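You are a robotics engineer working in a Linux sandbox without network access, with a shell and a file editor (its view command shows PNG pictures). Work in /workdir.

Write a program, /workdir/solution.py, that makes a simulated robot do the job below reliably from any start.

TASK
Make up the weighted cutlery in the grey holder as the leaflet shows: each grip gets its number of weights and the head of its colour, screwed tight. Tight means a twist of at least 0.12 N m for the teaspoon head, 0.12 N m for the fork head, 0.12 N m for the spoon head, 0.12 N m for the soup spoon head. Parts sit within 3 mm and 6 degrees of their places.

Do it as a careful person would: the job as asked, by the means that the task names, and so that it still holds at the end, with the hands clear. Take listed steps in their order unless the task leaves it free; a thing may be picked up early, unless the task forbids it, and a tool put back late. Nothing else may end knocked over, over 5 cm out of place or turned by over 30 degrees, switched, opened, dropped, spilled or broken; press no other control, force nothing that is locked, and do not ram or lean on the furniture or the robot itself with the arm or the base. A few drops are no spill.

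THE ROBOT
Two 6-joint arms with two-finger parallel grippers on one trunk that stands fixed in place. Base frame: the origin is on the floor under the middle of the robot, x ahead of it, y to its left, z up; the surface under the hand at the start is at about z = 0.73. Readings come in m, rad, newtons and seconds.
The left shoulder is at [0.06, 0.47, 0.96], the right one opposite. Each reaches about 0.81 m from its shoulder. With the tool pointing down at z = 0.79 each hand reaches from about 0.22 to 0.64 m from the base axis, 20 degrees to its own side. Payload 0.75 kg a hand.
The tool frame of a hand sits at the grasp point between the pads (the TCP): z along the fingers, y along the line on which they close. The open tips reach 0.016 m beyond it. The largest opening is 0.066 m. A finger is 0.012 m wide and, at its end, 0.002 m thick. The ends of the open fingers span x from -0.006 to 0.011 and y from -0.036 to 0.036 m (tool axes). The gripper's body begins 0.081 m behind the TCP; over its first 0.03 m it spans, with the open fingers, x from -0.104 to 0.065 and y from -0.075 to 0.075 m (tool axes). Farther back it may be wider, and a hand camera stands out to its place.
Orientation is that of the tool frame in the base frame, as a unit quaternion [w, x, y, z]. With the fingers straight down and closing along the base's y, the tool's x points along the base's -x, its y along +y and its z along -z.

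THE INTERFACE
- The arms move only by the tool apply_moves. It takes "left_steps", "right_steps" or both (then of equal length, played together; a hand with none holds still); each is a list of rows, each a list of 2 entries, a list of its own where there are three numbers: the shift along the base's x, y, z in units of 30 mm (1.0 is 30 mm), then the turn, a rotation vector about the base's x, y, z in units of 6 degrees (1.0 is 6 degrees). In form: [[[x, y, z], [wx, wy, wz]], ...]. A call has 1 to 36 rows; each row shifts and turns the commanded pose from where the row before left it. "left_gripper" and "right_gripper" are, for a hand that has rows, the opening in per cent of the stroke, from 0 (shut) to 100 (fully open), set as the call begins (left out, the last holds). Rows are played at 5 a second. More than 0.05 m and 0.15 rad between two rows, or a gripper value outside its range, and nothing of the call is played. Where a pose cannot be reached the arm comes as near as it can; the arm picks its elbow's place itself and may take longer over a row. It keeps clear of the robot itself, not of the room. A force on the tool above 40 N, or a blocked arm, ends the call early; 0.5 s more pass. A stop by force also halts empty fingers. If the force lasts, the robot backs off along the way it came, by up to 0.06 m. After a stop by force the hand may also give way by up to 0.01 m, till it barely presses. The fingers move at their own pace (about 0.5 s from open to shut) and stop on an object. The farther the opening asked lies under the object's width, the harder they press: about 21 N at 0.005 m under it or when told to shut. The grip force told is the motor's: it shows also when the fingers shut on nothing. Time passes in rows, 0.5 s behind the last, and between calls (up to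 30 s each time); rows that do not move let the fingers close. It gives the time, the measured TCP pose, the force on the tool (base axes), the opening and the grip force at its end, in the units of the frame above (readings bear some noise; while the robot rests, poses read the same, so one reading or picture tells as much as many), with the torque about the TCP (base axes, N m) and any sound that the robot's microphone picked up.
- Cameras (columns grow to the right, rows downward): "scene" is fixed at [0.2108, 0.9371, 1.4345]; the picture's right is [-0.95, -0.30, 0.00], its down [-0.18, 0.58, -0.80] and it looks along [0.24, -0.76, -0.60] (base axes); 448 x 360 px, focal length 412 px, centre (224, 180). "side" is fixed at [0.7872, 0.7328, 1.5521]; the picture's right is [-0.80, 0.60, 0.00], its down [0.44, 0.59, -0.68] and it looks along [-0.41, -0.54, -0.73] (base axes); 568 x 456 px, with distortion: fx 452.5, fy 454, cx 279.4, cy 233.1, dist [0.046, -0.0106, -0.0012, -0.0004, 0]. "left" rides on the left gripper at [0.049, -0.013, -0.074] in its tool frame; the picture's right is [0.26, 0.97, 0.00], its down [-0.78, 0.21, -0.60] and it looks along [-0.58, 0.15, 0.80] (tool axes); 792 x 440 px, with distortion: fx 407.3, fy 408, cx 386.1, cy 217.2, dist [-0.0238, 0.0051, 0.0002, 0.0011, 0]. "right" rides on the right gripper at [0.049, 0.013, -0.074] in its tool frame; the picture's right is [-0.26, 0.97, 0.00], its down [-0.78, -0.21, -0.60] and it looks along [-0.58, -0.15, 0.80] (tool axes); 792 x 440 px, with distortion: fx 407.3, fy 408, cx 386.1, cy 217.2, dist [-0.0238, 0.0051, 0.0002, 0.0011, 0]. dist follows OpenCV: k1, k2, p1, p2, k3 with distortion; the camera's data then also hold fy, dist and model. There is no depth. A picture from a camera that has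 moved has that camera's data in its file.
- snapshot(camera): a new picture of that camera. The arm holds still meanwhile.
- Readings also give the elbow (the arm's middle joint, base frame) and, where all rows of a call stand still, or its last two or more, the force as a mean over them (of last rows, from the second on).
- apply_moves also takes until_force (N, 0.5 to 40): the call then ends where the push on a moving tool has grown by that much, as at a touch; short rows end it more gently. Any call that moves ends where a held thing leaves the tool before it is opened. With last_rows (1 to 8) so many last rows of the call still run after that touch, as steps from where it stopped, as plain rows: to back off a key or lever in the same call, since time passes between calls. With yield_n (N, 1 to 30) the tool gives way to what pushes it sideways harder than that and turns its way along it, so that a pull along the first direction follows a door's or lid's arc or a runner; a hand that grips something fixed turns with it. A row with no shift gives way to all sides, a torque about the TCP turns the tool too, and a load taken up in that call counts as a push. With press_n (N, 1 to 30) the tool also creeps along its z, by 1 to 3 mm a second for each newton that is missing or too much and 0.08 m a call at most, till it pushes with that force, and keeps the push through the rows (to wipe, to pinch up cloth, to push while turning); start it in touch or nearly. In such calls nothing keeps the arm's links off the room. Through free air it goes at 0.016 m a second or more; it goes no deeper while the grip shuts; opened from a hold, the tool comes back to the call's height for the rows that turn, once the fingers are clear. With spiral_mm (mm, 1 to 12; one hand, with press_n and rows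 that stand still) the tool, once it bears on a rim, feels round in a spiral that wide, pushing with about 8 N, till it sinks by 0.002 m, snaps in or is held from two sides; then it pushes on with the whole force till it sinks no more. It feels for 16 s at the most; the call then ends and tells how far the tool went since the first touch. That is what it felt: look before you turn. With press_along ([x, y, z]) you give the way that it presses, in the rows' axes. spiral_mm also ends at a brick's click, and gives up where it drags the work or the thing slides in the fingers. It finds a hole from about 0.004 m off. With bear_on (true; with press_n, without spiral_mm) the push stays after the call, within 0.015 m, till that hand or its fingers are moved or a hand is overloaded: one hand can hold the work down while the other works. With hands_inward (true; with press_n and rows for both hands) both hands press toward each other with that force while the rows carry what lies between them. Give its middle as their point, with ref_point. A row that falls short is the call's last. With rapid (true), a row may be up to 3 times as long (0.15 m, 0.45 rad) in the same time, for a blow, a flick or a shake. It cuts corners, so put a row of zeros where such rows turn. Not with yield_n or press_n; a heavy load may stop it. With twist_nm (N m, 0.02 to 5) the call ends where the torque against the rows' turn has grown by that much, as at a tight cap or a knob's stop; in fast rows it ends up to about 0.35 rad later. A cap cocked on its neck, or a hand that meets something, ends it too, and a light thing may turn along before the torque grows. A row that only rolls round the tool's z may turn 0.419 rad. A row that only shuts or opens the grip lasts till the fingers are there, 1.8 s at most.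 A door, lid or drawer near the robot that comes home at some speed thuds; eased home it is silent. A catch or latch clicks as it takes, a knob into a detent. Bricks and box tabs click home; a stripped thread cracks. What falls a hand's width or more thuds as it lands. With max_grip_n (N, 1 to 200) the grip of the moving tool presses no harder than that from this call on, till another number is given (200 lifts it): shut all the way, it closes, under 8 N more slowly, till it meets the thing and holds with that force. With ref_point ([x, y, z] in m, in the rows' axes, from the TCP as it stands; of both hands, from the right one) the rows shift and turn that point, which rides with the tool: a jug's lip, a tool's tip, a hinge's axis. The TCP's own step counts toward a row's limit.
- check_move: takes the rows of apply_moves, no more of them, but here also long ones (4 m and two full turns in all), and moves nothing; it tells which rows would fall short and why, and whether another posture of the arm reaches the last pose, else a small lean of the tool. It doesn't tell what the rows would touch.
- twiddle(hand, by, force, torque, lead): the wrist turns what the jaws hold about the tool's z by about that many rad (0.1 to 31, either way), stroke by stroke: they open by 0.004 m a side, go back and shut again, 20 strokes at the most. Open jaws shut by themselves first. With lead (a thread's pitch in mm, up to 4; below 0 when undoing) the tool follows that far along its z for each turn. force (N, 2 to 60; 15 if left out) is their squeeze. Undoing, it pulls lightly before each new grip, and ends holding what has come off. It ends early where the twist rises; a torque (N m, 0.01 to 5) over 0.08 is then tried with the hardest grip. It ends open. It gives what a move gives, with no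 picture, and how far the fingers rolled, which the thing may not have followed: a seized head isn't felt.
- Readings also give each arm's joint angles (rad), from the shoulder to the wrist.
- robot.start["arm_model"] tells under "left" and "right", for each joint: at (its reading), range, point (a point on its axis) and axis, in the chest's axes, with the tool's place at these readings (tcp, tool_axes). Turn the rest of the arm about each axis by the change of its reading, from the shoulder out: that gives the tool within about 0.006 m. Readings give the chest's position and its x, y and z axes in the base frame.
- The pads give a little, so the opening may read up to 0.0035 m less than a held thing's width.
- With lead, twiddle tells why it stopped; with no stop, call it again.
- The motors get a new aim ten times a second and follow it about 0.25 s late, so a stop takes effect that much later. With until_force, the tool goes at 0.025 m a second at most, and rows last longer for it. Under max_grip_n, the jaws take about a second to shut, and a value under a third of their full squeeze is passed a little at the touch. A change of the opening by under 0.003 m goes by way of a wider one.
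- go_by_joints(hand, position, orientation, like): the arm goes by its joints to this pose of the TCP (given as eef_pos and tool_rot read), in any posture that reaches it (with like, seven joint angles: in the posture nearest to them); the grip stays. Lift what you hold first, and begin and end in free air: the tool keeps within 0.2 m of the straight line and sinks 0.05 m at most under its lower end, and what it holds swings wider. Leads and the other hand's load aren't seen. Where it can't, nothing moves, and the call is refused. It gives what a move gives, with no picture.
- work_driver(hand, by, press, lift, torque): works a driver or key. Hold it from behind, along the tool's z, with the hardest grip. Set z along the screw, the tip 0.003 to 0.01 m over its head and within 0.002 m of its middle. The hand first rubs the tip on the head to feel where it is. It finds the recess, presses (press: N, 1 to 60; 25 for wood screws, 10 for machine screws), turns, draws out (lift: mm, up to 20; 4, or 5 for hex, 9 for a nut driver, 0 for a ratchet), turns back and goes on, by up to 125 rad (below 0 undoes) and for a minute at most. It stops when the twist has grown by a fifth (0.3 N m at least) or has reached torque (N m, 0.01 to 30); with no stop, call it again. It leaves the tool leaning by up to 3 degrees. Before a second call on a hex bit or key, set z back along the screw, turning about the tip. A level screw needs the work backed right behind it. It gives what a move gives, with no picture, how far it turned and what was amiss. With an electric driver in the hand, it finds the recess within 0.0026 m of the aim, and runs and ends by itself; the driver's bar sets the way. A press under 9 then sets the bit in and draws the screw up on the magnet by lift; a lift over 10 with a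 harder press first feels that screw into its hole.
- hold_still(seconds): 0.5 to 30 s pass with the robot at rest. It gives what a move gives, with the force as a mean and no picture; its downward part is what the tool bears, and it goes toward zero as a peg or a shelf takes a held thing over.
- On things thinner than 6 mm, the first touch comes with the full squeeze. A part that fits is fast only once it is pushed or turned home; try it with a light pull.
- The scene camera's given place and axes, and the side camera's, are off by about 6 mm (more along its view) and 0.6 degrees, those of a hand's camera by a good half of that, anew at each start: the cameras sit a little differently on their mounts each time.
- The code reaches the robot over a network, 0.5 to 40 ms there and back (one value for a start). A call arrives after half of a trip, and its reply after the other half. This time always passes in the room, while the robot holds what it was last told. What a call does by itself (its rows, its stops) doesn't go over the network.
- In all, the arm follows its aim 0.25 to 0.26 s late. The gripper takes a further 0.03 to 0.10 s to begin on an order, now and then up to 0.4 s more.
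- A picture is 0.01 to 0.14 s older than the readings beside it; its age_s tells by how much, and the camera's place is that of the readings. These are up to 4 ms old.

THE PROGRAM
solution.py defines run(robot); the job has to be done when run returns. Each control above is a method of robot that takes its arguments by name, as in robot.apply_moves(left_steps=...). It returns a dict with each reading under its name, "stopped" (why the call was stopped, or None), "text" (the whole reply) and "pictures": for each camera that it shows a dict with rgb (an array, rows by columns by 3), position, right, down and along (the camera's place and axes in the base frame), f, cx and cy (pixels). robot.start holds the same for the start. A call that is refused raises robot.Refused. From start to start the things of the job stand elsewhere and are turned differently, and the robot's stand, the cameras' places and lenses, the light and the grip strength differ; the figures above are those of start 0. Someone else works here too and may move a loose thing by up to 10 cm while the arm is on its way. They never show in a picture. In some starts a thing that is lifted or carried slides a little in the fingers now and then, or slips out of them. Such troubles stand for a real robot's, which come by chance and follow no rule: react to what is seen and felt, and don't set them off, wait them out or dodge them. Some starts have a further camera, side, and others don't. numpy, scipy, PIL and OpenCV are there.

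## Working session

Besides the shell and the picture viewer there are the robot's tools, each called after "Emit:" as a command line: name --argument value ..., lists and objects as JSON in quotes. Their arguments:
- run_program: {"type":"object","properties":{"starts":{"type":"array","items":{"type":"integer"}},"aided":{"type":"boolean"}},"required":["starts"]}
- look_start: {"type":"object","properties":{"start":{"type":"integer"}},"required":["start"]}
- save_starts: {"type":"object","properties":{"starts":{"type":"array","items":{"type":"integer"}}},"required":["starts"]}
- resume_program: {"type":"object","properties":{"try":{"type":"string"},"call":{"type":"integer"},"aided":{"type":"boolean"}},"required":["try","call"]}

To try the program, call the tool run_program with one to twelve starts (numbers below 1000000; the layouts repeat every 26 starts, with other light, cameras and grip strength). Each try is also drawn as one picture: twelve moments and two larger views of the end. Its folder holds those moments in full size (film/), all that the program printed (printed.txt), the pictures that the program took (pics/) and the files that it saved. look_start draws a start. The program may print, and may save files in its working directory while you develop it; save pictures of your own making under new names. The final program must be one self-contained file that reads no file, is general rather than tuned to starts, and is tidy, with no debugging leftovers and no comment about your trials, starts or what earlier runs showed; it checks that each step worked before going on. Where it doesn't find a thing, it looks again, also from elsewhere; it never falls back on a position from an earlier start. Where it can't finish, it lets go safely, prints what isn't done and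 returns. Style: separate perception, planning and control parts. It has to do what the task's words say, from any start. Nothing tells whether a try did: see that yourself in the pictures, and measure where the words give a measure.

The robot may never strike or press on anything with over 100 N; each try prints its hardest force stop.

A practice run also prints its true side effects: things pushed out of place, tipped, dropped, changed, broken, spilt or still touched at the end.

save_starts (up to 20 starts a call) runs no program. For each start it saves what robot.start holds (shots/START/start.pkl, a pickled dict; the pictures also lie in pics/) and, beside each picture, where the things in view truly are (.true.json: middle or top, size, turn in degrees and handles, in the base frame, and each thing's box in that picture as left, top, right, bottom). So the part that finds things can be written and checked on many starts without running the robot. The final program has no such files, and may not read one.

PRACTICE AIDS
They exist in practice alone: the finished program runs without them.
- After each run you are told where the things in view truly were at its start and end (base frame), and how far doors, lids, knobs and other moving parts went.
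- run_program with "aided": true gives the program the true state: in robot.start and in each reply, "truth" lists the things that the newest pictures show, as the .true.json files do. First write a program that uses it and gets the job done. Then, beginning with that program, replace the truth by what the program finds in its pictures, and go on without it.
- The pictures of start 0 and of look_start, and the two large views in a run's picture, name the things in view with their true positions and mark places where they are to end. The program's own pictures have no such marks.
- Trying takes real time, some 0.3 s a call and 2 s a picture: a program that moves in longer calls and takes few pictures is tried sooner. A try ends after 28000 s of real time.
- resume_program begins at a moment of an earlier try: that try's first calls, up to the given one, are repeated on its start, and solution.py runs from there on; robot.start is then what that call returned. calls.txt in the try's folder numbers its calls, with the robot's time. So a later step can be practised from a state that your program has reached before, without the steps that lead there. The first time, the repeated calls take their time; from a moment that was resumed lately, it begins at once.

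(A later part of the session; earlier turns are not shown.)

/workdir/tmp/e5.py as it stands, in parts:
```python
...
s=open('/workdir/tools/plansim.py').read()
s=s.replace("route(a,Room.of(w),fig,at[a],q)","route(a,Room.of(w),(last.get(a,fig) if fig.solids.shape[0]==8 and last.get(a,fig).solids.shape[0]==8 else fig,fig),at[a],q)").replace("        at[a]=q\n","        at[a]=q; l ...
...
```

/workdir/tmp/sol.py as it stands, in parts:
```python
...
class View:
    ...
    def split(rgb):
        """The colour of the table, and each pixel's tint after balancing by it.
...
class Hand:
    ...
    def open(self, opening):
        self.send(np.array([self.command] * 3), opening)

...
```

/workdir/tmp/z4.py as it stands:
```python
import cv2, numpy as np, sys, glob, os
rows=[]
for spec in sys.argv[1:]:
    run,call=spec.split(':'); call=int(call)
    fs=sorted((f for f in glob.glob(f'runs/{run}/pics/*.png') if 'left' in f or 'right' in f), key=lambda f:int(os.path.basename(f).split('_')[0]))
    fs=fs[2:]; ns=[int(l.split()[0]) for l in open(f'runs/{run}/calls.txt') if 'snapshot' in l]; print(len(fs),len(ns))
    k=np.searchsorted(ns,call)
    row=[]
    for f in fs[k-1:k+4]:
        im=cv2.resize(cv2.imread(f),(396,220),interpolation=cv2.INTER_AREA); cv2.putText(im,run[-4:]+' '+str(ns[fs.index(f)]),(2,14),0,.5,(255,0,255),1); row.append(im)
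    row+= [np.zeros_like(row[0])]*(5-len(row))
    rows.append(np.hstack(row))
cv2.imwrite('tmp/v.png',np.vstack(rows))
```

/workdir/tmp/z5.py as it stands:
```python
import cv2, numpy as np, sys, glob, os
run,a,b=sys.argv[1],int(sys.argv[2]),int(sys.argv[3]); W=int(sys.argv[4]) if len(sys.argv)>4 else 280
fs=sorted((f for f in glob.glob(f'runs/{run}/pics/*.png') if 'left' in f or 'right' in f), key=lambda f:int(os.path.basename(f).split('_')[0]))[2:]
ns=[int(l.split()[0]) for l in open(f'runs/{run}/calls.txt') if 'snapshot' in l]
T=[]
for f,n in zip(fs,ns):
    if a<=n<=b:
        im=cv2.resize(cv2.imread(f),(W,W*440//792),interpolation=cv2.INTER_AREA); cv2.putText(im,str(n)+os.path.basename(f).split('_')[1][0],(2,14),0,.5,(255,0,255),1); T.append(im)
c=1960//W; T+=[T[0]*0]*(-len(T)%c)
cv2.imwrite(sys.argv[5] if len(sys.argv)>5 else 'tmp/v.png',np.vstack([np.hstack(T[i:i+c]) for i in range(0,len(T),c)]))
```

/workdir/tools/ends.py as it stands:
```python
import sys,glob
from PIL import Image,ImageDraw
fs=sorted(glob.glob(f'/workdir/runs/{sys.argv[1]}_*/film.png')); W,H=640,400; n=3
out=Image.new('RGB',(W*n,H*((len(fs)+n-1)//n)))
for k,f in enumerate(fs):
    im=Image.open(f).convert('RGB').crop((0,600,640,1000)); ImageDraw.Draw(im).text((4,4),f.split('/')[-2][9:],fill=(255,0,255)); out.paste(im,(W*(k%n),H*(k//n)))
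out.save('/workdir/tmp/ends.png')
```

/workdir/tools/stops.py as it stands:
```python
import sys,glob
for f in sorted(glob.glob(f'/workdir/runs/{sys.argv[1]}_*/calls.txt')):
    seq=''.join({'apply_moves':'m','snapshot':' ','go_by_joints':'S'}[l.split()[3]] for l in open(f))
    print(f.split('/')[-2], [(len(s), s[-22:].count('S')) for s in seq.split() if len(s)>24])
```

Emit:
run_program --starts '[2080,2081,2082,2085,2086,2087,2088,2089,2091,2092,2094,2096]'

```text
start 2080: the program ran to its end; ended at 1706 s after 864 calls; force stops 0; side effects: none; picture: runs/037_start2080/film.png
truly, at the start (base frame, m): cutlery grip middle [0.384, 0.183, 0.784], turned -23.0 degrees; grip weight middle [0.443, -0.228, 0.74], turned -121.0 degrees; cutlery grip middle [0.412, 0.318, 0.784], turned -119.0 degrees; grip weight middle [0.543, 0.236, 0.74], turned 174.0 degrees; grip weight middle [0.664, -0.188, 0.74], turned 42.0 degrees; cutlery grip middle [0.367, 0.127, 0.784], turned 34.0 degrees; grip weight middle [0.318, 0.426, 0.74], turned -53.0 degrees; grip weight middle [0.388, -0.041, 0.74], turned -118.0 degrees; grip weight middle [0.472, 0.529, 0.74], turned 69.0 degrees; cutlery grip middle [0.657, 0.439, 0.784], turned -129.0 degrees; grip weight middle [0.576, -0.228, 0.74], turned 152.0 degrees; grip weight middle [0.579, 0.275, 0.74], turned 40.0 degrees; grip weight middle [0.278, -0.163, 0.74], turned 180.0 degrees; grip weight middle [0.583, 0.157, 0.74], turned 173.0 degrees; teaspoon head middle [0.356, 0.03, 0.781], turned -52.0 degrees; fork head middle [0.561, 0.035, 0.799], turned -84.0 degrees
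truly, at the end (base frame, m): cutlery grip middle [0.47, 0.224, 0.792], turned 89.0 degrees; cutlery grip middle [0.47, 0.158, 0.792], turned 178.0 degrees; grip weight middle [0.47, 0.093, 0.754], turned -148.0 degrees; grip weight middle [0.47, 0.027, 0.774], turned 78.0 degrees; cutlery grip middle [0.47, 0.092, 0.792], turned -3.0 degrees; grip weight middle [0.471, 0.159, 0.754], turned -103.0 degrees; grip weight middle [0.47, 0.091, 0.794], turned -90.0 degrees; grip weight middle [0.47, 0.224, 0.754], turned 75.0 degrees; cutlery grip middle [0.47, 0.026, 0.792], turned 177.0 degrees; grip weight middle [0.47, 0.027, 0.794], turned -172.0 degrees; grip weight middle [0.47, 0.159, 0.774], turned 7.0 degrees; grip weight middle [0.47, 0.027, 0.754], turned 118.0 degrees; grip weight middle [0.469, 0.092, 0.774], turned 149.0 degrees; teaspoon head middle [0.47, 0.224, 0.883], turned -121.0 degrees; fork head middle [0.47, 0.158, 0.894], turned -166.0 degrees; spoon head middle [0.47, 0.092, 0.892], turned -63.0 degrees
Setback: the brass weight is not where it was
Setback: things have shifted by the blue head
Setback: things have shifted by the yellow head
Done.

start 2081: the program ran to its end; ended at 1637 s after 829 calls; force stops 0; side effects: none; picture: runs/037_start2081/film.png
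truly, at the start (base frame, m): cutlery grip middle [0.43, 0.33, 0.784], turned 118.0 degrees; grip weight middle [0.683, -0.28, 0.74], turned -88.0 degrees; cutlery grip middle [0.347, 0.186, 0.784], turned -10.0 degrees; grip weight middle [0.575, 0.088, 0.74], turned 152.0 degrees; grip weight middle [0.456, -0.213, 0.74], turned -68.0 degrees; cutlery grip middle [0.397, 0.059, 0.784], turned -133.0 degrees; grip weight middle [0.481, 0.282, 0.74], turned -14.0 degrees; grip weight middle [0.442, -0.418, 0.74], turned -167.0 degrees; grip weight middle [0.522, 0.16, 0.74], turned 100.0 degrees; cutlery grip middle [0.455, 0.034, 0.784], turned -41.0 degrees; grip weight middle [0.401, -0.018, 0.74], turned 16.0 degrees; grip weight middle [0.639, 0.205, 0.74], turned -143.0 degrees; grip weight middle [0.586, -0.169, 0.74], turned -162.0 degrees; grip weight middle [0.638, 0.402, 0.74], turned -55.0 degrees; teaspoon head middle [0.398, -0.187, 0.781], turned -124.0 degrees; fork head middle [0.634, -0.252, 0.799], turned -90.0 degrees
truly, at the end (base frame, m): cutlery grip middle [0.52, 0.024, 0.792], turned 1.0 degrees; grip weight middle [0.52, -0.174, 0.814], turned -84.0 degrees; cutlery grip middle [0.52, -0.042, 0.792], turned -92.0 degrees; grip weight middle [0.521, -0.107, 0.774], turned 72.0 degrees; grip weight middle [0.521, -0.175, 0.754], turned 125.0 degrees; cutlery grip middle [0.52, -0.108, 0.792], turned 179.0 degrees; grip weight middle [0.521, -0.041, 0.754], turned -132.0 degrees; grip weight middle [0.52, -0.174, 0.774], turned -149.0 degrees; grip weight middle [0.521, -0.108, 0.754], turned 14.0 degrees; cutlery grip middle [0.52, -0.174, 0.792], turned -92.0 degrees; grip weight middle [0.521, -0.042, 0.774], turned 143.0 degrees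; grip weight middle [0.521, -0.175, 0.794], turned -171.0 degrees; grip weight middle [0.52, 0.024, 0.754], turned -39.0 degrees; teaspoon head middle [0.52, 0.024, 0.883], turned 15.0 degrees; fork head middle [0.52, -0.042, 0.894], turned -74.0 degrees; spoon head middle [0.52, -0.108, 0.892], turned 4.0 degrees
Setback: the brass weight keeps sliding in the fingers
Setback: things have shifted by the green head
Setback: the yellow head can't be brought to its place as it is held
Setback: things have shifted by the yellow head
Setback: things have shifted by the red head
Done.

start 2082: the program ran to its end; ended at 1753 s after 899 calls; force stops 0; side effects: none; picture: runs/037_start2082/film.png
truly, at the start (base frame, m): cutlery grip middle [0.406, 0.216, 0.784], turned -126.0 degrees; grip weight middle [0.42, -0.095, 0.74], turned 137.0 degrees; cutlery grip middle [0.494, 0.286, 0.784], turned 40.0 degrees; grip weight middle [0.601, 0.011, 0.74], turned -40.0 degrees; grip weight middle [0.58, -0.072, 0.74], turned 71.0 degrees; cutlery grip middle [0.504, 0.35, 0.784], turned 10.0 degrees; grip weight middle [0.639, 0.309, 0.74], turned -49.0 degrees; grip weight middle [0.743, -0.413, 0.74], turned -120.0 degrees; grip weight middle [0.375, 0.124, 0.74], turned -160.0 degrees; cutlery grip middle [0.601, 0.065, 0.784], turned 109.0 degrees; grip weight middle [0.339, -0.124, 0.74], turned 68.0 degrees; grip weight middle [0.563, 0.12, 0.74], turned 11.0 degrees; grip weight middle [0.368, -0.24, 0.74], turned -124.0 degrees; grip weight middle [0.437, 0.046, 0.74], turned -29.0 degrees; teaspoon head middle [0.517, -0.211, 0.781], turned -88.0 degrees; fork head middle [0.591, -0.143, 0.799], turned -93.0 degrees
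truly, at the end (base frame, m): cutlery grip middle [0.52, 0.124, 0.792], turned -91.0 degrees; cutlery grip middle [0.52, 0.058, 0.792], turned 89.0 degrees; grip weight middle [0.52, -0.008, 0.794], turned -25.0 degrees; grip weight middle [0.519, -0.008, 0.774], turned 111.0 degrees; cutlery grip middle [0.52, -0.008, 0.792], turned 178.0 degrees; grip weight middle [0.519, 0.123, 0.754], turned -31.0 degrees; grip weight middle [0.519, -0.074, 0.814], turned -31.0 degrees; grip weight middle [0.52, 0.059, 0.754], turned -146.0 degrees; cutlery grip middle [0.52, -0.074, 0.792], turned 179.0 degrees; grip weight middle [0.519, -0.074, 0.774], turned 54.0 degrees; grip weight middle [0.52, 0.058, 0.774], turned 30.0 degrees; grip weight middle [0.52, -0.075, 0.794], turned 150.0 degrees; grip weight middle [0.519, -0.008, 0.754], turned -36.0 degrees; teaspoon head middle [0.52, 0.124, 0.883], turned -18.0 degrees; fork head middle [0.52, 0.058, 0.894], turned -160.0 degrees; spoon head middle [0.52, -0.008, 0.892], turned 6.0 degrees
Done.

start 2085: the program ran to its end; ended at 1690 s after 867 calls; force stops 0; side effects: none; picture: runs/037_start2085/film.png
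truly, at the start (base frame, m): cutlery grip middle [0.45, 0.23, 0.784], turned 82.0 degrees; grip weight middle [0.444, -0.237, 0.74], turned -51.0 degrees; cutlery grip middle [0.443, 0.312, 0.784], turned -126.0 degrees; grip weight middle [0.27, 0.078, 0.74], turned -176.0 degrees; grip weight middle [0.669, -0.131, 0.74], turned -46.0 degrees; cutlery grip middle [0.603, 0.079, 0.784], turned -126.0 degrees; grip weight middle [0.73, 0.347, 0.74], turned -86.0 degrees; grip weight middle [0.586, -0.023, 0.74], turned -66.0 degrees; grip weight middle [0.354, 0.065, 0.74], turned -166.0 degrees; cutlery grip middle [0.35, 0.305, 0.784], turned -117.0 degrees; grip weight middle [0.433, -0.051, 0.74], turned -22.0 degrees; grip weight middle [0.574, 0.326, 0.74], turned 32.0 degrees; grip weight middle [0.586, 0.028, 0.74], turned 12.0 degrees; grip weight middle [0.581, 0.199, 0.74], turned 75.0 degrees; teaspoon head middle [0.666, 0.048, 0.781], turned -11.0 degrees; fork head middle [0.524, -0.221, 0.799], turned -86.0 degrees
truly, at the end (base frame, m): cutlery grip middle [0.52, 0.124, 0.792], turned 90.0 degrees; grip weight middle [0.521, -0.074, 0.814], turned -81.0 degrees; cutlery grip middle [0.52, 0.058, 0.792], turned -90.0 degrees; grip weight middle [0.52, -0.008, 0.754], turned 113.0 degrees; grip weight middle [0.521, -0.074, 0.794], turned 0.0 degrees; cutlery grip middle [0.52, -0.008, 0.792], turned 178.0 degrees; grip weight middle [0.521, -0.074, 0.774], turned 100.0 degrees; grip weight middle [0.521, -0.008, 0.774], turned 170.0 degrees; cutlery grip middle [0.52, -0.074, 0.792], turned 178.0 degrees; grip weight middle [0.521, -0.073, 0.754], turned -2.0 degrees; grip weight middle [0.52, 0.057, 0.754], turned -32.0 degrees; grip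 weight middle [0.521, -0.008, 0.794], turned -60.0 degrees; grip weight middle [0.521, 0.057, 0.774], turned 53.0 degrees; teaspoon head middle [0.52, 0.124, 0.883], turned -105.0 degrees; fork head middle [0.52, 0.058, 0.894], turned -99.0 degrees; spoon head middle [0.52, -0.008, 0.892], turned -101.0 degrees
Setback: the brass weight can't be brought to its place as it is held
Done.

start 2086: the program ran to its end; ended at 1777 s after 904 calls; force stops 0; side effects: none; picture: runs/037_start2086/film.png
truly, at the start (base frame, m): cutlery grip middle [0.397, 0.319, 0.784], turned 174.0 degrees; grip weight middle [0.666, -0.207, 0.74], turned -81.0 degrees; cutlery grip middle [0.397, 0.401, 0.784], turned -22.0 degrees; grip weight middle [0.469, 0.256, 0.74], turned 149.0 degrees; grip weight middle [0.358, -0.053, 0.74], turned 84.0 degrees; cutlery grip middle [0.333, 0.023, 0.784], turned 167.0 degrees; grip weight middle [0.543, 0.056, 0.74], turned -87.0 degrees; grip weight middle [0.339, -0.253, 0.74], turned -36.0 degrees; grip weight middle [0.54, 0.354, 0.74], turned -81.0 degrees; cutlery grip middle [0.526, 0.204, 0.784], turned 103.0 degrees; grip weight middle [0.627, -0.212, 0.74], turned 34.0 degrees; grip weight middle [0.308, 0.276, 0.74], turned -150.0 degrees; grip weight middle [0.538, -0.056, 0.74], turned 155.0 degrees; grip weight middle [0.495, 0.427, 0.74], turned -11.0 degrees; teaspoon head middle [0.389, 0.028, 0.781], turned -105.0 degrees; fork head middle [0.527, -0.186, 0.799], turned -83.0 degrees
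truly, at the end (base frame, m): cutlery grip middle [0.47, 0.124, 0.792], turned 88.0 degrees; grip weight middle [0.47, -0.075, 0.814], turned -126.0 degrees; cutlery grip middle [0.47, 0.058, 0.792], turned -91.0 degrees; grip weight middle [0.471, -0.008, 0.754], turned 165.0 degrees; grip weight middle [0.47, -0.007, 0.794], turned 105.0 degrees; cutlery grip middle [0.47, -0.008, 0.792], turned 178.0 degrees; grip weight middle [0.47, -0.007, 0.774], turned -115.0 degrees; grip weight middle [0.47, -0.075, 0.794], turned -122.0 degrees; grip weight middle [0.47, 0.058, 0.754], turned -151.0 degrees; cutlery grip middle [0.47, -0.074, 0.792], turned -2.0 degrees; grip weight middle [0.47, -0.075, 0.774], turned 28.0 degrees; grip weight middle [0.47, 0.059, 0.774], turned -147.0 degrees; grip weight middle [0.471, -0.074, 0.754], turned -126.0 degrees; grip weight middle [0.47, 0.123, 0.754], turned -102.0 degrees; teaspoon head middle [0.47, 0.124, 0.883], turned 168.0 degrees; fork head middle [0.47, 0.058, 0.894], turned -83.0 degrees
Setback: the red grip can't be brought to its place as it is held
Setback: the brass weight is not where it was
Done.

start 2087: the program ran to its end; ended at 1702 s after 849 calls; force stops 0; side effects: none; picture: runs/037_start2087/film.png
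truly, at the start (base frame, m): cutlery grip middle [0.401, 0.175, 0.784], turned -114.0 degrees; grip weight middle [0.422, -0.219, 0.74], turned 57.0 degrees; cutlery grip middle [0.507, 0.371, 0.784], turned 30.0 degrees; grip weight middle [0.476, 0.183, 0.74], turned 19.0 degrees; grip weight middle [0.602, -0.462, 0.74], turned -21.0 degrees; cutlery grip middle [0.519, -0.156, 0.784], turned -90.0 degrees; grip weight middle [0.554, 0.235, 0.74], turned 99.0 degrees; grip weight middle [0.39, -0.002, 0.74], turned -127.0 degrees; grip weight middle [0.381, 0.1, 0.74], turned -90.0 degrees; cutlery grip middle [0.54, 0.464, 0.784], turned 16.0 degrees; grip weight middle [0.591, 0.067, 0.74], turned 64.0 degrees; grip weight middle [0.578, -0.031, 0.74], turned -81.0 degrees; grip weight middle [0.349, -0.034, 0.74], turned -33.0 degrees; grip weight middle [0.517, 0.042, 0.74], turned -43.0 degrees; teaspoon head middle [0.657, -0.282, 0.781], turned -17.0 degrees; fork head middle [0.578, -0.179, 0.799], turned -87.0 degrees
truly, at the end (base frame, m): cutlery grip middle [0.47, 0.074, 0.792], turned -92.0 degrees; grip weight middle [0.47, -0.125, 0.794], turned 54.0 degrees; cutlery grip middle [0.47, 0.008, 0.792], turned -90.0 degrees; grip weight middle [0.469, 0.008, 0.754], turned -44.0 degrees; grip weight middle [0.469, -0.124, 0.814], turned 31.0 degrees; cutlery grip middle [0.47, -0.058, 0.792], turned -91.0 degrees; grip weight middle [0.47, 0.074, 0.754], turned 110.0 degrees; grip weight middle [0.47, -0.058, 0.794], turned -99.0 degrees; grip weight middle [0.47, 0.008, 0.774], turned -77.0 degrees; cutlery grip middle [0.47, -0.124, 0.792], turned 178.0 degrees; grip weight middle [0.47, -0.057, 0.754], turned 89.0 degrees; grip weight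 middle [0.469, -0.124, 0.774], turned 88.0 degrees; grip weight middle [0.469, -0.125, 0.754], turned -58.0 degrees; grip weight middle [0.469, -0.058, 0.774], turned -178.0 degrees; teaspoon head middle [0.47, 0.074, 0.883], turned 112.0 degrees; fork head middle [0.47, 0.008, 0.894], turned -147.0 degrees
Setback: the brass weight is not where it was
Done.

start 2088: the program ran to its end; ended at 1726 s after 871 calls; force stops 0; side effects: none; picture: runs/037_start2088/film.png
truly, at the start (base frame, m): cutlery grip middle [0.506, 0.358, 0.784], turned 97.0 degrees; grip weight middle [0.236, 0.068, 0.74], turned 32.0 degrees; cutlery grip middle [0.314, 0.46, 0.784], turned -116.0 degrees; grip weight middle [0.348, 0.151, 0.74], turned -178.0 degrees; grip weight middle [0.34, 0.238, 0.74], turned -41.0 degrees; cutlery grip middle [0.469, 0.457, 0.784], turned -107.0 degrees; grip weight middle [0.582, 0.279, 0.74], turned -92.0 degrees; grip weight middle [0.304, -0.166, 0.74], turned -26.0 degrees; grip weight middle [0.234, 0.172, 0.74], turned -124.0 degrees; cutlery grip middle [0.575, 0.36, 0.784], turned 39.0 degrees; grip weight middle [0.439, -0.056, 0.74], turned 120.0 degrees; grip weight middle [0.534, 0.273, 0.74], turned 59.0 degrees; grip weight middle [0.512, -0.234, 0.74], turned 48.0 degrees; grip weight middle [0.568, 0.611, 0.74], turned -123.0 degrees; teaspoon head middle [0.345, 0.098, 0.744], turned -96.0 degrees; fork head middle [0.569, -0.062, 0.799], turned -91.0 degrees
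truly, at the end (base frame, m): cutlery grip middle [0.47, 0.223, 0.792], turned 90.0 degrees; grip weight middle [0.47, 0.026, 0.754], turned 167.0 degrees; cutlery grip middle [0.47, 0.158, 0.792], turned -91.0 degrees; grip weight middle [0.47, 0.092, 0.794], turned -163.0 degrees; grip weight middle [0.47, 0.091, 0.754], turned 22.0 degrees; cutlery grip middle [0.47, 0.092, 0.792], turned -93.0 degrees; grip weight middle [0.469, 0.157, 0.754], turned -101.0 degrees; grip weight middle [0.47, 0.027, 0.774], turned 28.0 degrees; grip weight middle [0.47, 0.093, 0.774], turned 55.0 degrees; cutlery grip middle [0.47, 0.026, 0.792], turned 88.0 degrees; grip weight middle [0.469, 0.026, 0.814], turned 178.0 degrees; grip weight middle [0.469, 0.157, 0.774], turned -20.0 degrees; grip weight middle [0.469, 0.026, 0.794], turned 144.0 degrees; grip weight middle [0.469, 0.223, 0.754], turned -172.0 degrees; teaspoon head middle [0.47, 0.223, 0.883], turned 38.0 degrees; fork head middle [0.47, 0.158, 0.894], turned 39.0 degrees
Setback: things have shifted by the blue head
Setback: things have shifted by the green head
Done.

start 2089: the program ran to its end; ended at 1784 s after 930 calls; force stops 0; side effects: none; picture: runs/037_start2089/film.png
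truly, at the start (base frame, m): cutlery grip middle [0.48, 0.361, 0.784], turned 57.0 degrees; grip weight middle [0.461, -0.38, 0.74], turned 116.0 degrees; cutlery grip middle [0.557, 0.149, 0.784], turned 11.0 degrees; grip weight middle [0.677, 0.383, 0.74], turned 88.0 degrees; grip weight middle [0.605, 0.051, 0.74], turned 73.0 degrees; cutlery grip middle [0.427, 0.367, 0.784], turned -79.0 degrees; grip weight middle [0.569, 0.081, 0.74], turned 170.0 degrees; grip weight middle [0.311, -0.34, 0.74], turned 12.0 degrees; grip weight middle [0.491, 0.276, 0.74], turned 82.0 degrees; cutlery grip middle [0.275, 0.123, 0.784], turned 42.0 degrees; grip weight middle [0.566, -0.081, 0.74], turned -95.0 degrees; grip weight middle [0.345, 0.096, 0.74], turned -94.0 degrees; grip weight middle [0.328, -0.059, 0.74], turned 8.0 degrees; grip weight middle [0.497, 0.217, 0.74], turned -117.0 degrees; teaspoon head middle [0.744, -0.303, 0.781], turned 124.0 degrees; fork head middle [0.61, -0.152, 0.799], turned -91.0 degrees
truly, at the end (base frame, m): cutlery grip middle [0.47, 0.124, 0.792], turned 87.0 degrees; grip weight middle [0.47, -0.075, 0.794], turned 117.0 degrees; cutlery grip middle [0.47, 0.058, 0.792], turned -2.0 degrees; grip weight middle [0.47, 0.124, 0.754], turned 99.0 degrees; grip weight middle [0.469, -0.008, 0.794], turned -129.0 degrees; cutlery grip middle [0.47, -0.008, 0.792], turned 88.0 degrees; grip weight middle [0.469, -0.007, 0.774], turned 168.0 degrees; grip weight middle [0.47, -0.075, 0.774], turned -26.0 degrees; grip weight middle [0.469, 0.057, 0.754], turned 8.0 degrees; cutlery grip middle [0.47, -0.074, 0.792], turned -1.0 degrees; grip weight middle [0.47, -0.075, 0.814], turned 167.0 degrees; grip weight middle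 [0.47, -0.008, 0.754], turned -94.0 degrees; grip weight middle [0.471, -0.075, 0.754], turned -34.0 degrees; grip weight middle [0.471, 0.058, 0.774], turned 151.0 degrees; teaspoon head middle [0.47, 0.124, 0.883], turned -129.0 degrees; fork head middle [0.47, 0.058, 0.894], turned -91.0 degrees
Setback: the brass weight is not where it was
Setback: things have shifted by the yellow head
Done.

start 2091: the program ran to its end; ended at 1808 s after 901 calls; force stops 0; side effects: none; picture: runs/037_start2091/film.png
truly, at the start (base frame, m): cutlery grip middle [0.581, -0.022, 0.784], turned -34.0 degrees; grip weight middle [0.338, -0.052, 0.74], turned 52.0 degrees; cutlery grip middle [0.482, 0.19, 0.784], turned -166.0 degrees; grip weight middle [0.553, 0.13, 0.74], turned -90.0 degrees; grip weight middle [0.378, -0.323, 0.74], turned -176.0 degrees; cutlery grip middle [0.579, 0.483, 0.784], turned 32.0 degrees; grip weight middle [0.529, 0.082, 0.74], turned -92.0 degrees; grip weight middle [0.331, -0.491, 0.74], turned 61.0 degrees; grip weight middle [0.447, 0.439, 0.74], turned -29.0 degrees; cutlery grip middle [0.622, 0.309, 0.784], turned 146.0 degrees; grip weight middle [0.351, 0.056, 0.74], turned 18.0 degrees; grip weight middle [0.38, -0.101, 0.74], turned 72.0 degrees; grip weight middle [0.347, 0.005, 0.74], turned 25.0 degrees; teaspoon head middle [0.565, -0.413, 0.781], turned -116.0 degrees; fork head middle [0.562, -0.121, 0.799], turned -107.0 degrees; spoon head middle [0.701, -0.378, 0.79], turned -83.0 degrees
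truly, at the end (base frame, m): cutlery grip middle [0.47, 0.074, 0.792], turned -2.0 degrees; cutlery grip middle [0.47, 0.008, 0.792], turned 179.0 degrees; grip weight middle [0.47, 0.007, 0.774], turned -100.0 degrees; grip weight middle [0.47, -0.124, 0.774], turned -167.0 degrees; cutlery grip middle [0.47, -0.058, 0.792], turned -2.0 degrees; grip weight middle [0.469, -0.058, 0.754], turned -84.0 degrees; grip weight middle [0.469, -0.124, 0.794], turned 106.0 degrees; grip weight middle [0.47, 0.073, 0.754], turned 168.0 degrees; cutlery grip middle [0.47, -0.124, 0.792], turned 178.0 degrees; teaspoon head middle [0.47, 0.074, 0.883], turned -57.0 degrees; fork head middle [0.47, 0.008, 0.894], turned -177.0 degrees; spoon head middle [0.47, -0.058, 0.892], turned -74.0 degrees; soup spoon head middle [0.47, -0.124, 0.888], turned 29.0 degrees
Setback: the arm was stopped on its way
Setback: the arm was stopped on its way
Setback: the arm was stopped on its way
Setback: things have shifted by the yellow head
Setback: things have shifted by the yellow head
Done.

start 2092: the program ran to its end; ended at 1630 s after 837 calls; force stops 0; side effects: none; picture: runs/037_start2092/film.png
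truly, at the start (base frame, m): cutlery grip middle [0.48, 0.31, 0.784], turned -62.0 degrees; grip weight middle [0.573, 0.147, 0.74], turned 90.0 degrees; cutlery grip middle [0.332, 0.323, 0.784], turned -168.0 degrees; grip weight middle [0.577, 0.062, 0.74], turned 2.0 degrees; grip weight middle [0.479, -0.304, 0.74], turned -70.0 degrees; cutlery grip middle [0.407, 0.344, 0.784], turned 110.0 degrees; grip weight middle [0.532, 0.228, 0.74], turned 63.0 degrees; grip weight middle [0.373, 0.013, 0.74], turned 79.0 degrees; grip weight middle [0.601, 0.247, 0.74], turned -53.0 degrees; cutlery grip middle [0.309, 0.269, 0.784], turned -89.0 degrees; grip weight middle [0.374, -0.024, 0.74], turned -91.0 degrees; grip weight middle [0.324, 0.151, 0.74], turned 26.0 degrees; grip weight middle [0.309, -0.024, 0.74], turned 79.0 degrees; grip weight middle [0.444, 0.428, 0.74], turned 100.0 degrees; teaspoon head middle [0.365, -0.313, 0.781], turned 42.0 degrees; fork head middle [0.535, -0.098, 0.799], turned -86.0 degrees
truly, at the end (base frame, m): cutlery grip middle [0.47, 0.174, 0.792], turned -93.0 degrees; grip weight middle [0.47, 0.042, 0.774], turned 99.0 degrees; cutlery grip middle [0.47, 0.108, 0.792], turned -91.0 degrees; grip weight middle [0.47, -0.024, 0.794], turned 60.0 degrees; grip weight middle [0.47, -0.024, 0.814], turned -26.0 degrees; cutlery grip middle [0.47, 0.042, 0.792], turned -1.0 degrees; grip weight middle [0.47, 0.108, 0.774], turned 56.0 degrees; grip weight middle [0.47, 0.042, 0.794], turned -163.0 degrees; grip weight middle [0.47, 0.109, 0.754], turned -32.0 degrees; cutlery grip middle [0.47, -0.024, 0.792], turned 88.0 degrees; grip weight middle [0.47, -0.023, 0.754], turned -88.0 degrees; grip weight middle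 [0.47, 0.042, 0.754], turned -11.0 degrees; grip weight middle [0.469, -0.023, 0.774], turned 59.0 degrees; grip weight middle [0.47, 0.173, 0.754], turned 100.0 degrees; teaspoon head middle [0.47, 0.174, 0.883], turned -60.0 degrees; fork head middle [0.47, 0.108, 0.894], turned -87.0 degrees
Done.

start 2094: the program ran to its end; ended at 1701 s after 853 calls; force stops 0; side effects: none; picture: runs/037_start2094/film.png
truly, at the start (base frame, m): cutlery grip middle [0.508, 0.523, 0.784], turned 158.0 degrees; grip weight middle [0.573, 0.016, 0.74], turned -83.0 degrees; cutlery grip middle [0.549, 0.111, 0.784], turned 35.0 degrees; grip weight middle [0.415, 0.286, 0.74], turned -50.0 degrees; grip weight middle [0.297, -0.233, 0.74], turned 105.0 degrees; cutlery grip middle [0.329, 0.226, 0.784], turned 94.0 degrees; grip weight middle [0.562, 0.06, 0.74], turned 93.0 degrees; grip weight middle [0.602, 0.09, 0.74], turned -97.0 degrees; grip weight middle [0.526, 0.173, 0.74], turned -34.0 degrees; cutlery grip middle [0.67, 0.266, 0.784], turned 99.0 degrees; grip weight middle [0.679, -0.292, 0.74], turned -67.0 degrees; grip weight middle [0.556, 0.392, 0.74], turned -11.0 degrees; grip weight middle [0.304, -0.116, 0.74], turned -28.0 degrees; grip weight middle [0.428, 0.418, 0.74], turned -156.0 degrees; teaspoon head middle [0.422, -0.159, 0.781], turned 73.0 degrees; fork head middle [0.514, -0.184, 0.799], turned -76.0 degrees
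truly, at the end (base frame, m): cutlery grip middle [0.47, 0.124, 0.792], turned 179.0 degrees; grip weight middle [0.47, -0.074, 0.814], turned 169.0 degrees; cutlery grip middle [0.47, 0.058, 0.792], turned 88.0 degrees; grip weight middle [0.47, 0.059, 0.774], turned -39.0 degrees; grip weight middle [0.47, -0.074, 0.774], turned 132.0 degrees; cutlery grip middle [0.47, -0.008, 0.792], turned -91.0 degrees; grip weight middle [0.471, -0.008, 0.794], turned 94.0 degrees; grip weight middle [0.471, -0.008, 0.774], turned -95.0 degrees; grip weight middle [0.47, -0.008, 0.754], turned -12.0 degrees; cutlery grip middle [0.47, -0.074, 0.792], turned -1.0 degrees; grip weight middle [0.47, -0.074, 0.794], turned -81.0 degrees; grip weight middle [0.469, 0.058, 0.754], turned -5.0 degrees; grip weight middle [0.47, -0.074, 0.754], turned -79.0 degrees; grip weight middle [0.469, 0.125, 0.754], turned 173.0 degrees; teaspoon head middle [0.47, 0.124, 0.883], turned -130.0 degrees; fork head middle [0.47, 0.058, 0.894], turned -89.0 degrees
Setback: the brass weight is not where it was
Setback: the collar was not gripped
Done.

start 2096: the program ran to its end; ended at 1622 s after 852 calls; force stops 0; side effects: none; picture: runs/037_start2096/film.png
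truly, at the start (base frame, m): cutlery grip middle [0.363, 0.275, 0.784], turned 113.0 degrees; grip weight middle [0.494, -0.377, 0.74], turned -4.0 degrees; cutlery grip middle [0.587, 0.351, 0.784], turned 51.0 degrees; grip weight middle [0.453, 0.383, 0.74], turned 22.0 degrees; grip weight middle [0.666, -0.361, 0.74], turned -70.0 degrees; cutlery grip middle [0.574, 0.106, 0.784], turned 42.0 degrees; grip weight middle [0.369, 0.008, 0.74], turned -56.0 degrees; grip weight middle [0.268, -0.348, 0.74], turned -155.0 degrees; grip weight middle [0.38, 0.057, 0.74], turned -37.0 degrees; cutlery grip middle [0.523, 0.388, 0.784], turned -149.0 degrees; grip weight middle [0.565, 0.045, 0.74], turned 45.0 degrees; grip weight middle [0.268, 0.34, 0.74], turned 98.0 degrees; grip weight middle [0.291, -0.126, 0.74], turned 12.0 degrees; grip weight middle [0.374, 0.335, 0.74], turned 4.0 degrees; teaspoon head middle [0.461, -0.304, 0.781], turned 169.0 degrees; fork head middle [0.563, -0.164, 0.799], turned -92.0 degrees
truly, at the end (base frame, m): cutlery grip middle [0.47, 0.124, 0.792], turned 89.0 degrees; cutlery grip middle [0.47, 0.058, 0.792], turned -2.0 degrees; grip weight middle [0.471, 0.123, 0.754], turned -45.0 degrees; cutlery grip middle [0.47, -0.008, 0.792], turned -2.0 degrees; grip weight middle [0.47, -0.074, 0.774], turned 76.0 degrees; cutlery grip middle [0.47, -0.074, 0.792], turned 178.0 degrees; grip weight middle [0.47, -0.008, 0.754], turned -66.0 degrees; grip weight middle [0.47, 0.058, 0.754], turned 142.0 degrees; grip weight middle [0.47, -0.074, 0.754], turned -47.0 degrees; grip weight middle [0.47, 0.059, 0.774], turned -13.0 degrees; teaspoon head middle [0.47, 0.124, 0.883], turned 177.0 degrees; fork head middle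 [0.47, 0.058, 0.894], turned -84.0 degrees; spoon head middle [0.47, -0.008, 0.892], turned -105.0 degrees; soup spoon head middle [0.47, -0.074, 0.888], turned -146.0 degrees
Done.
```

```bash
cd /workdir; python3 tools/stops.py 037; sed -i 's/W,H=640,400; n=3/W,H=640,400; n=3; X=640*int(sys.argv[2:]==["2"])/; s/crop((0,600,640,1000))/crop((X,600,X+640,1000))/' tools/ends.py; python3 tools/ends.py 037 2; grep go_by runs/037_start2091/calls.txt | awk '{printf "%s ", $1}'; python3 tmp/z4.py $(grep go_by runs/037_start2091/calls.txt | head -3 | awk '{printf "037_start2091:%s ", $1}')
```

```text
037_start2080 [(116, 2), (86, 2), (76, 2), (56, 2)]
037_start2081 [(46, 2), (80, 2), (85, 2), (109, 2)]
037_start2082 [(50, 2), (79, 2), (117, 2), (70, 2)]
037_start2085 [(42, 2), (54, 2), (62, 2), (124, 2)]
037_start2086 [(55, 2), (48, 2), (109, 3), (106, 2)]
037_start2087 [(66, 2), (64, 2), (60, 2), (93, 2)]
037_start2088 [(150, 2), (90, 2), (59, 2), (55, 2)]
037_start2089 [(62, 2), (141, 2), (109, 2), (57, 2)]
037_start2091 [(84, 3), (62, 2), (63, 2), (114, 2)]
037_start2092 [(60, 2), (60, 2), (71, 2), (96, 2)]
037_start2094 [(56, 1), (56, 2), (86, 2), (104, 2)]
037_start2096 [(65, 2), (100, 2), (110, 2), (48, 3)]
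269 402 420 540 550 556 638 644 750 758 857 870 891 896 130 130
130 130
130 130
```

View /workdir/tmp/ends.png

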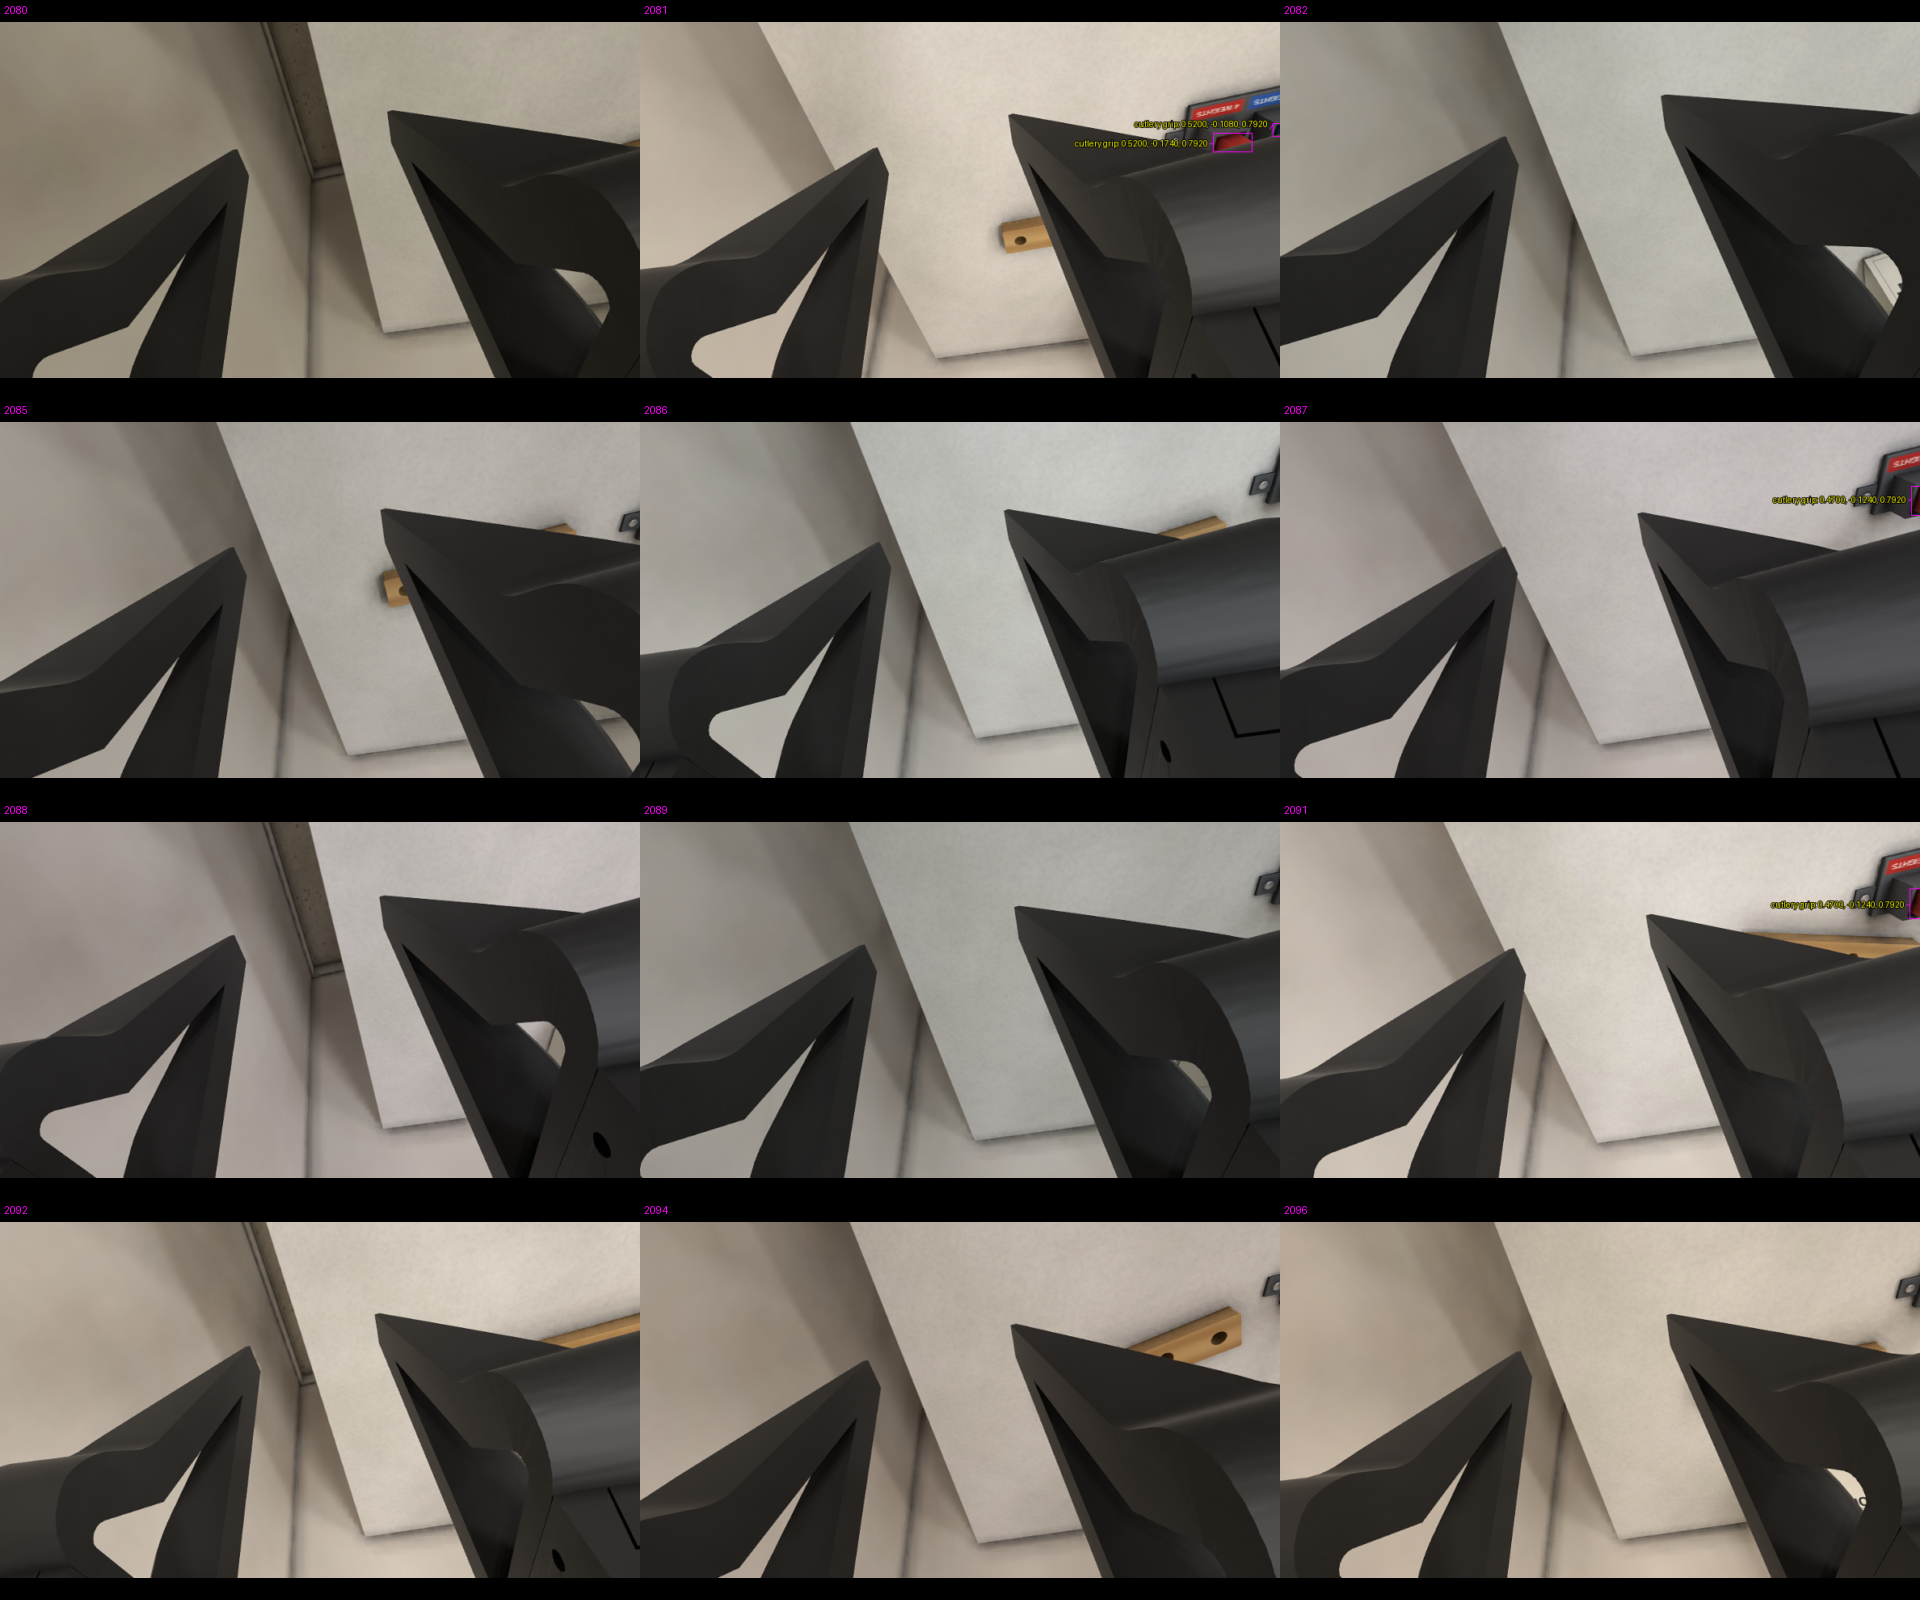

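View /workdir/tmp/v.png

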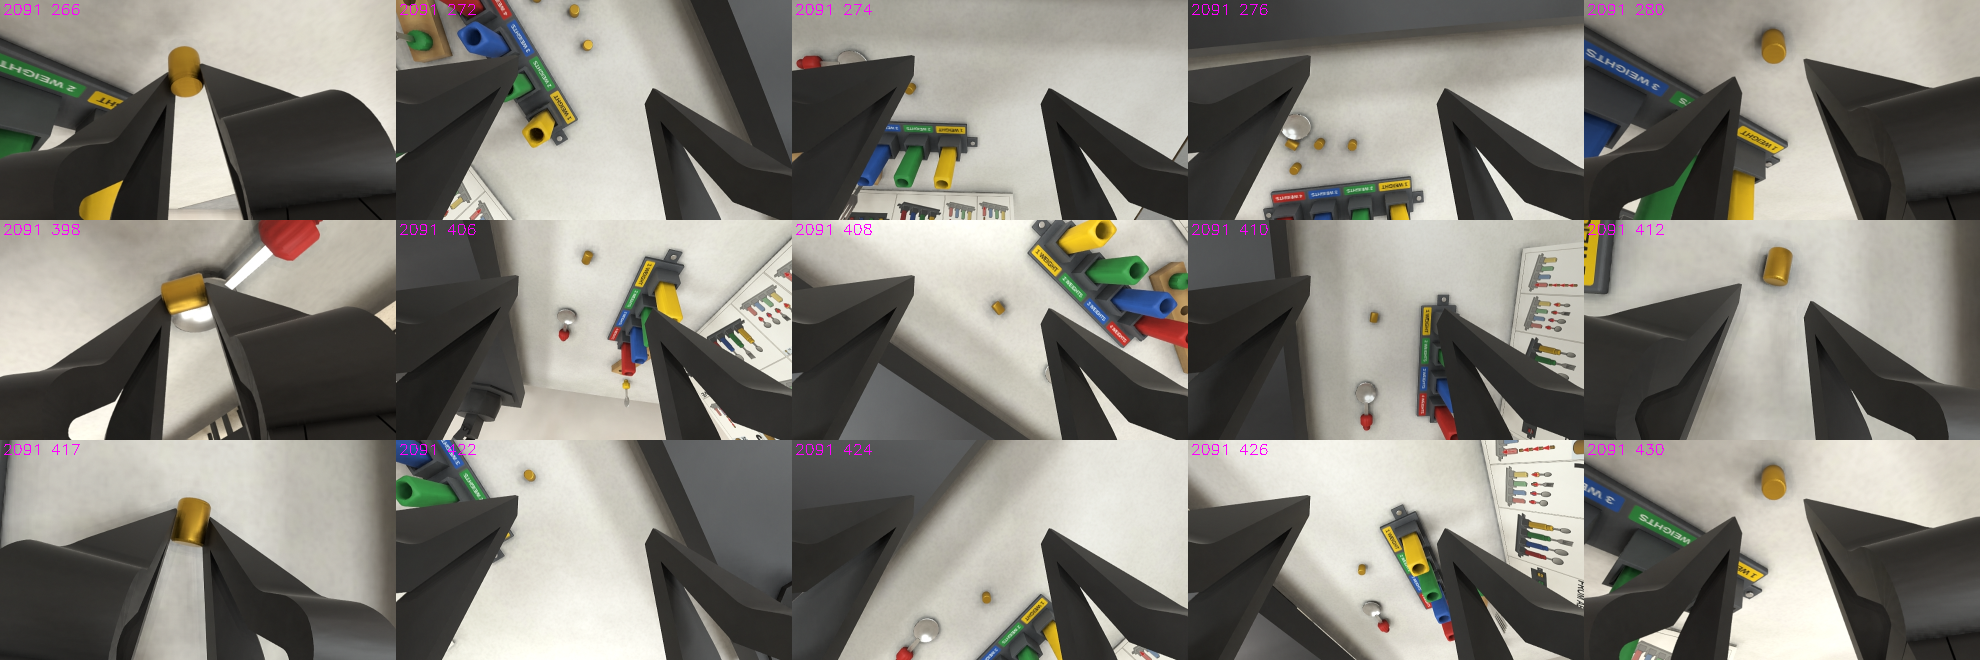

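```bash
cd /workdir; cat > tmp/z6.py <<'E'
import cv2, numpy as np, sys, glob, os
T=[]
for d in sorted(glob.glob('runs/033_*')+glob.glob('runs/037_*')):
    fs=sorted((f for f in glob.glob(d+'/pics/*.png') if 'left' in f or 'right' in f), key=lambda f:int(os.path.basename(f).split('_')[0]))[2:]
    seq=''.join({'apply_moves':'m','snapshot':' ','go_by_joints':'S'}[l.split()[3]] for l in open(d+'/calls.txt')).split(' ')
    ks=[k for k,s in enumerate(seq) if s[-22:].count('S')>=2]
    ks=[k for k in ks if k+1 not in ks]
    print(d[-4:],len(ks),end='; ')
    for k in ks:
        im=cv2.resize(cv2.imread(fs[k])[:220,275:495],(160,160),interpolation=cv2.INTER_AREA)[::-1,::-1].copy()
        cv2.putText(im,d[-4:],(2,12),0,.4,(255,0,255),1); T.append(im)
T+=[T[0]*0]*(-len(T)%12)
cv2.imwrite('tmp/v.png',np.vstack([np.hstack(T[i:i+12]) for i in range(0,len(T),12)]))
E
python3 tmp/z6.py; python3 tmp/z5.py 037_start2091 1 130 280 tmp/v2.png
```

```text
1032 4; 1033 4; 1034 4; 1035 4; 1036 4; 1037 4; 1038 4; 1039 4; 1043 4; 1044 4; 1050 4; 1053 4; 2080 4; 2081 4; 2082 4; 2085 4; 2086 4; 2087 4; 2088 4; 2089 4; 2091 4; 2092 4; 2094 4; 2096 4; 
```

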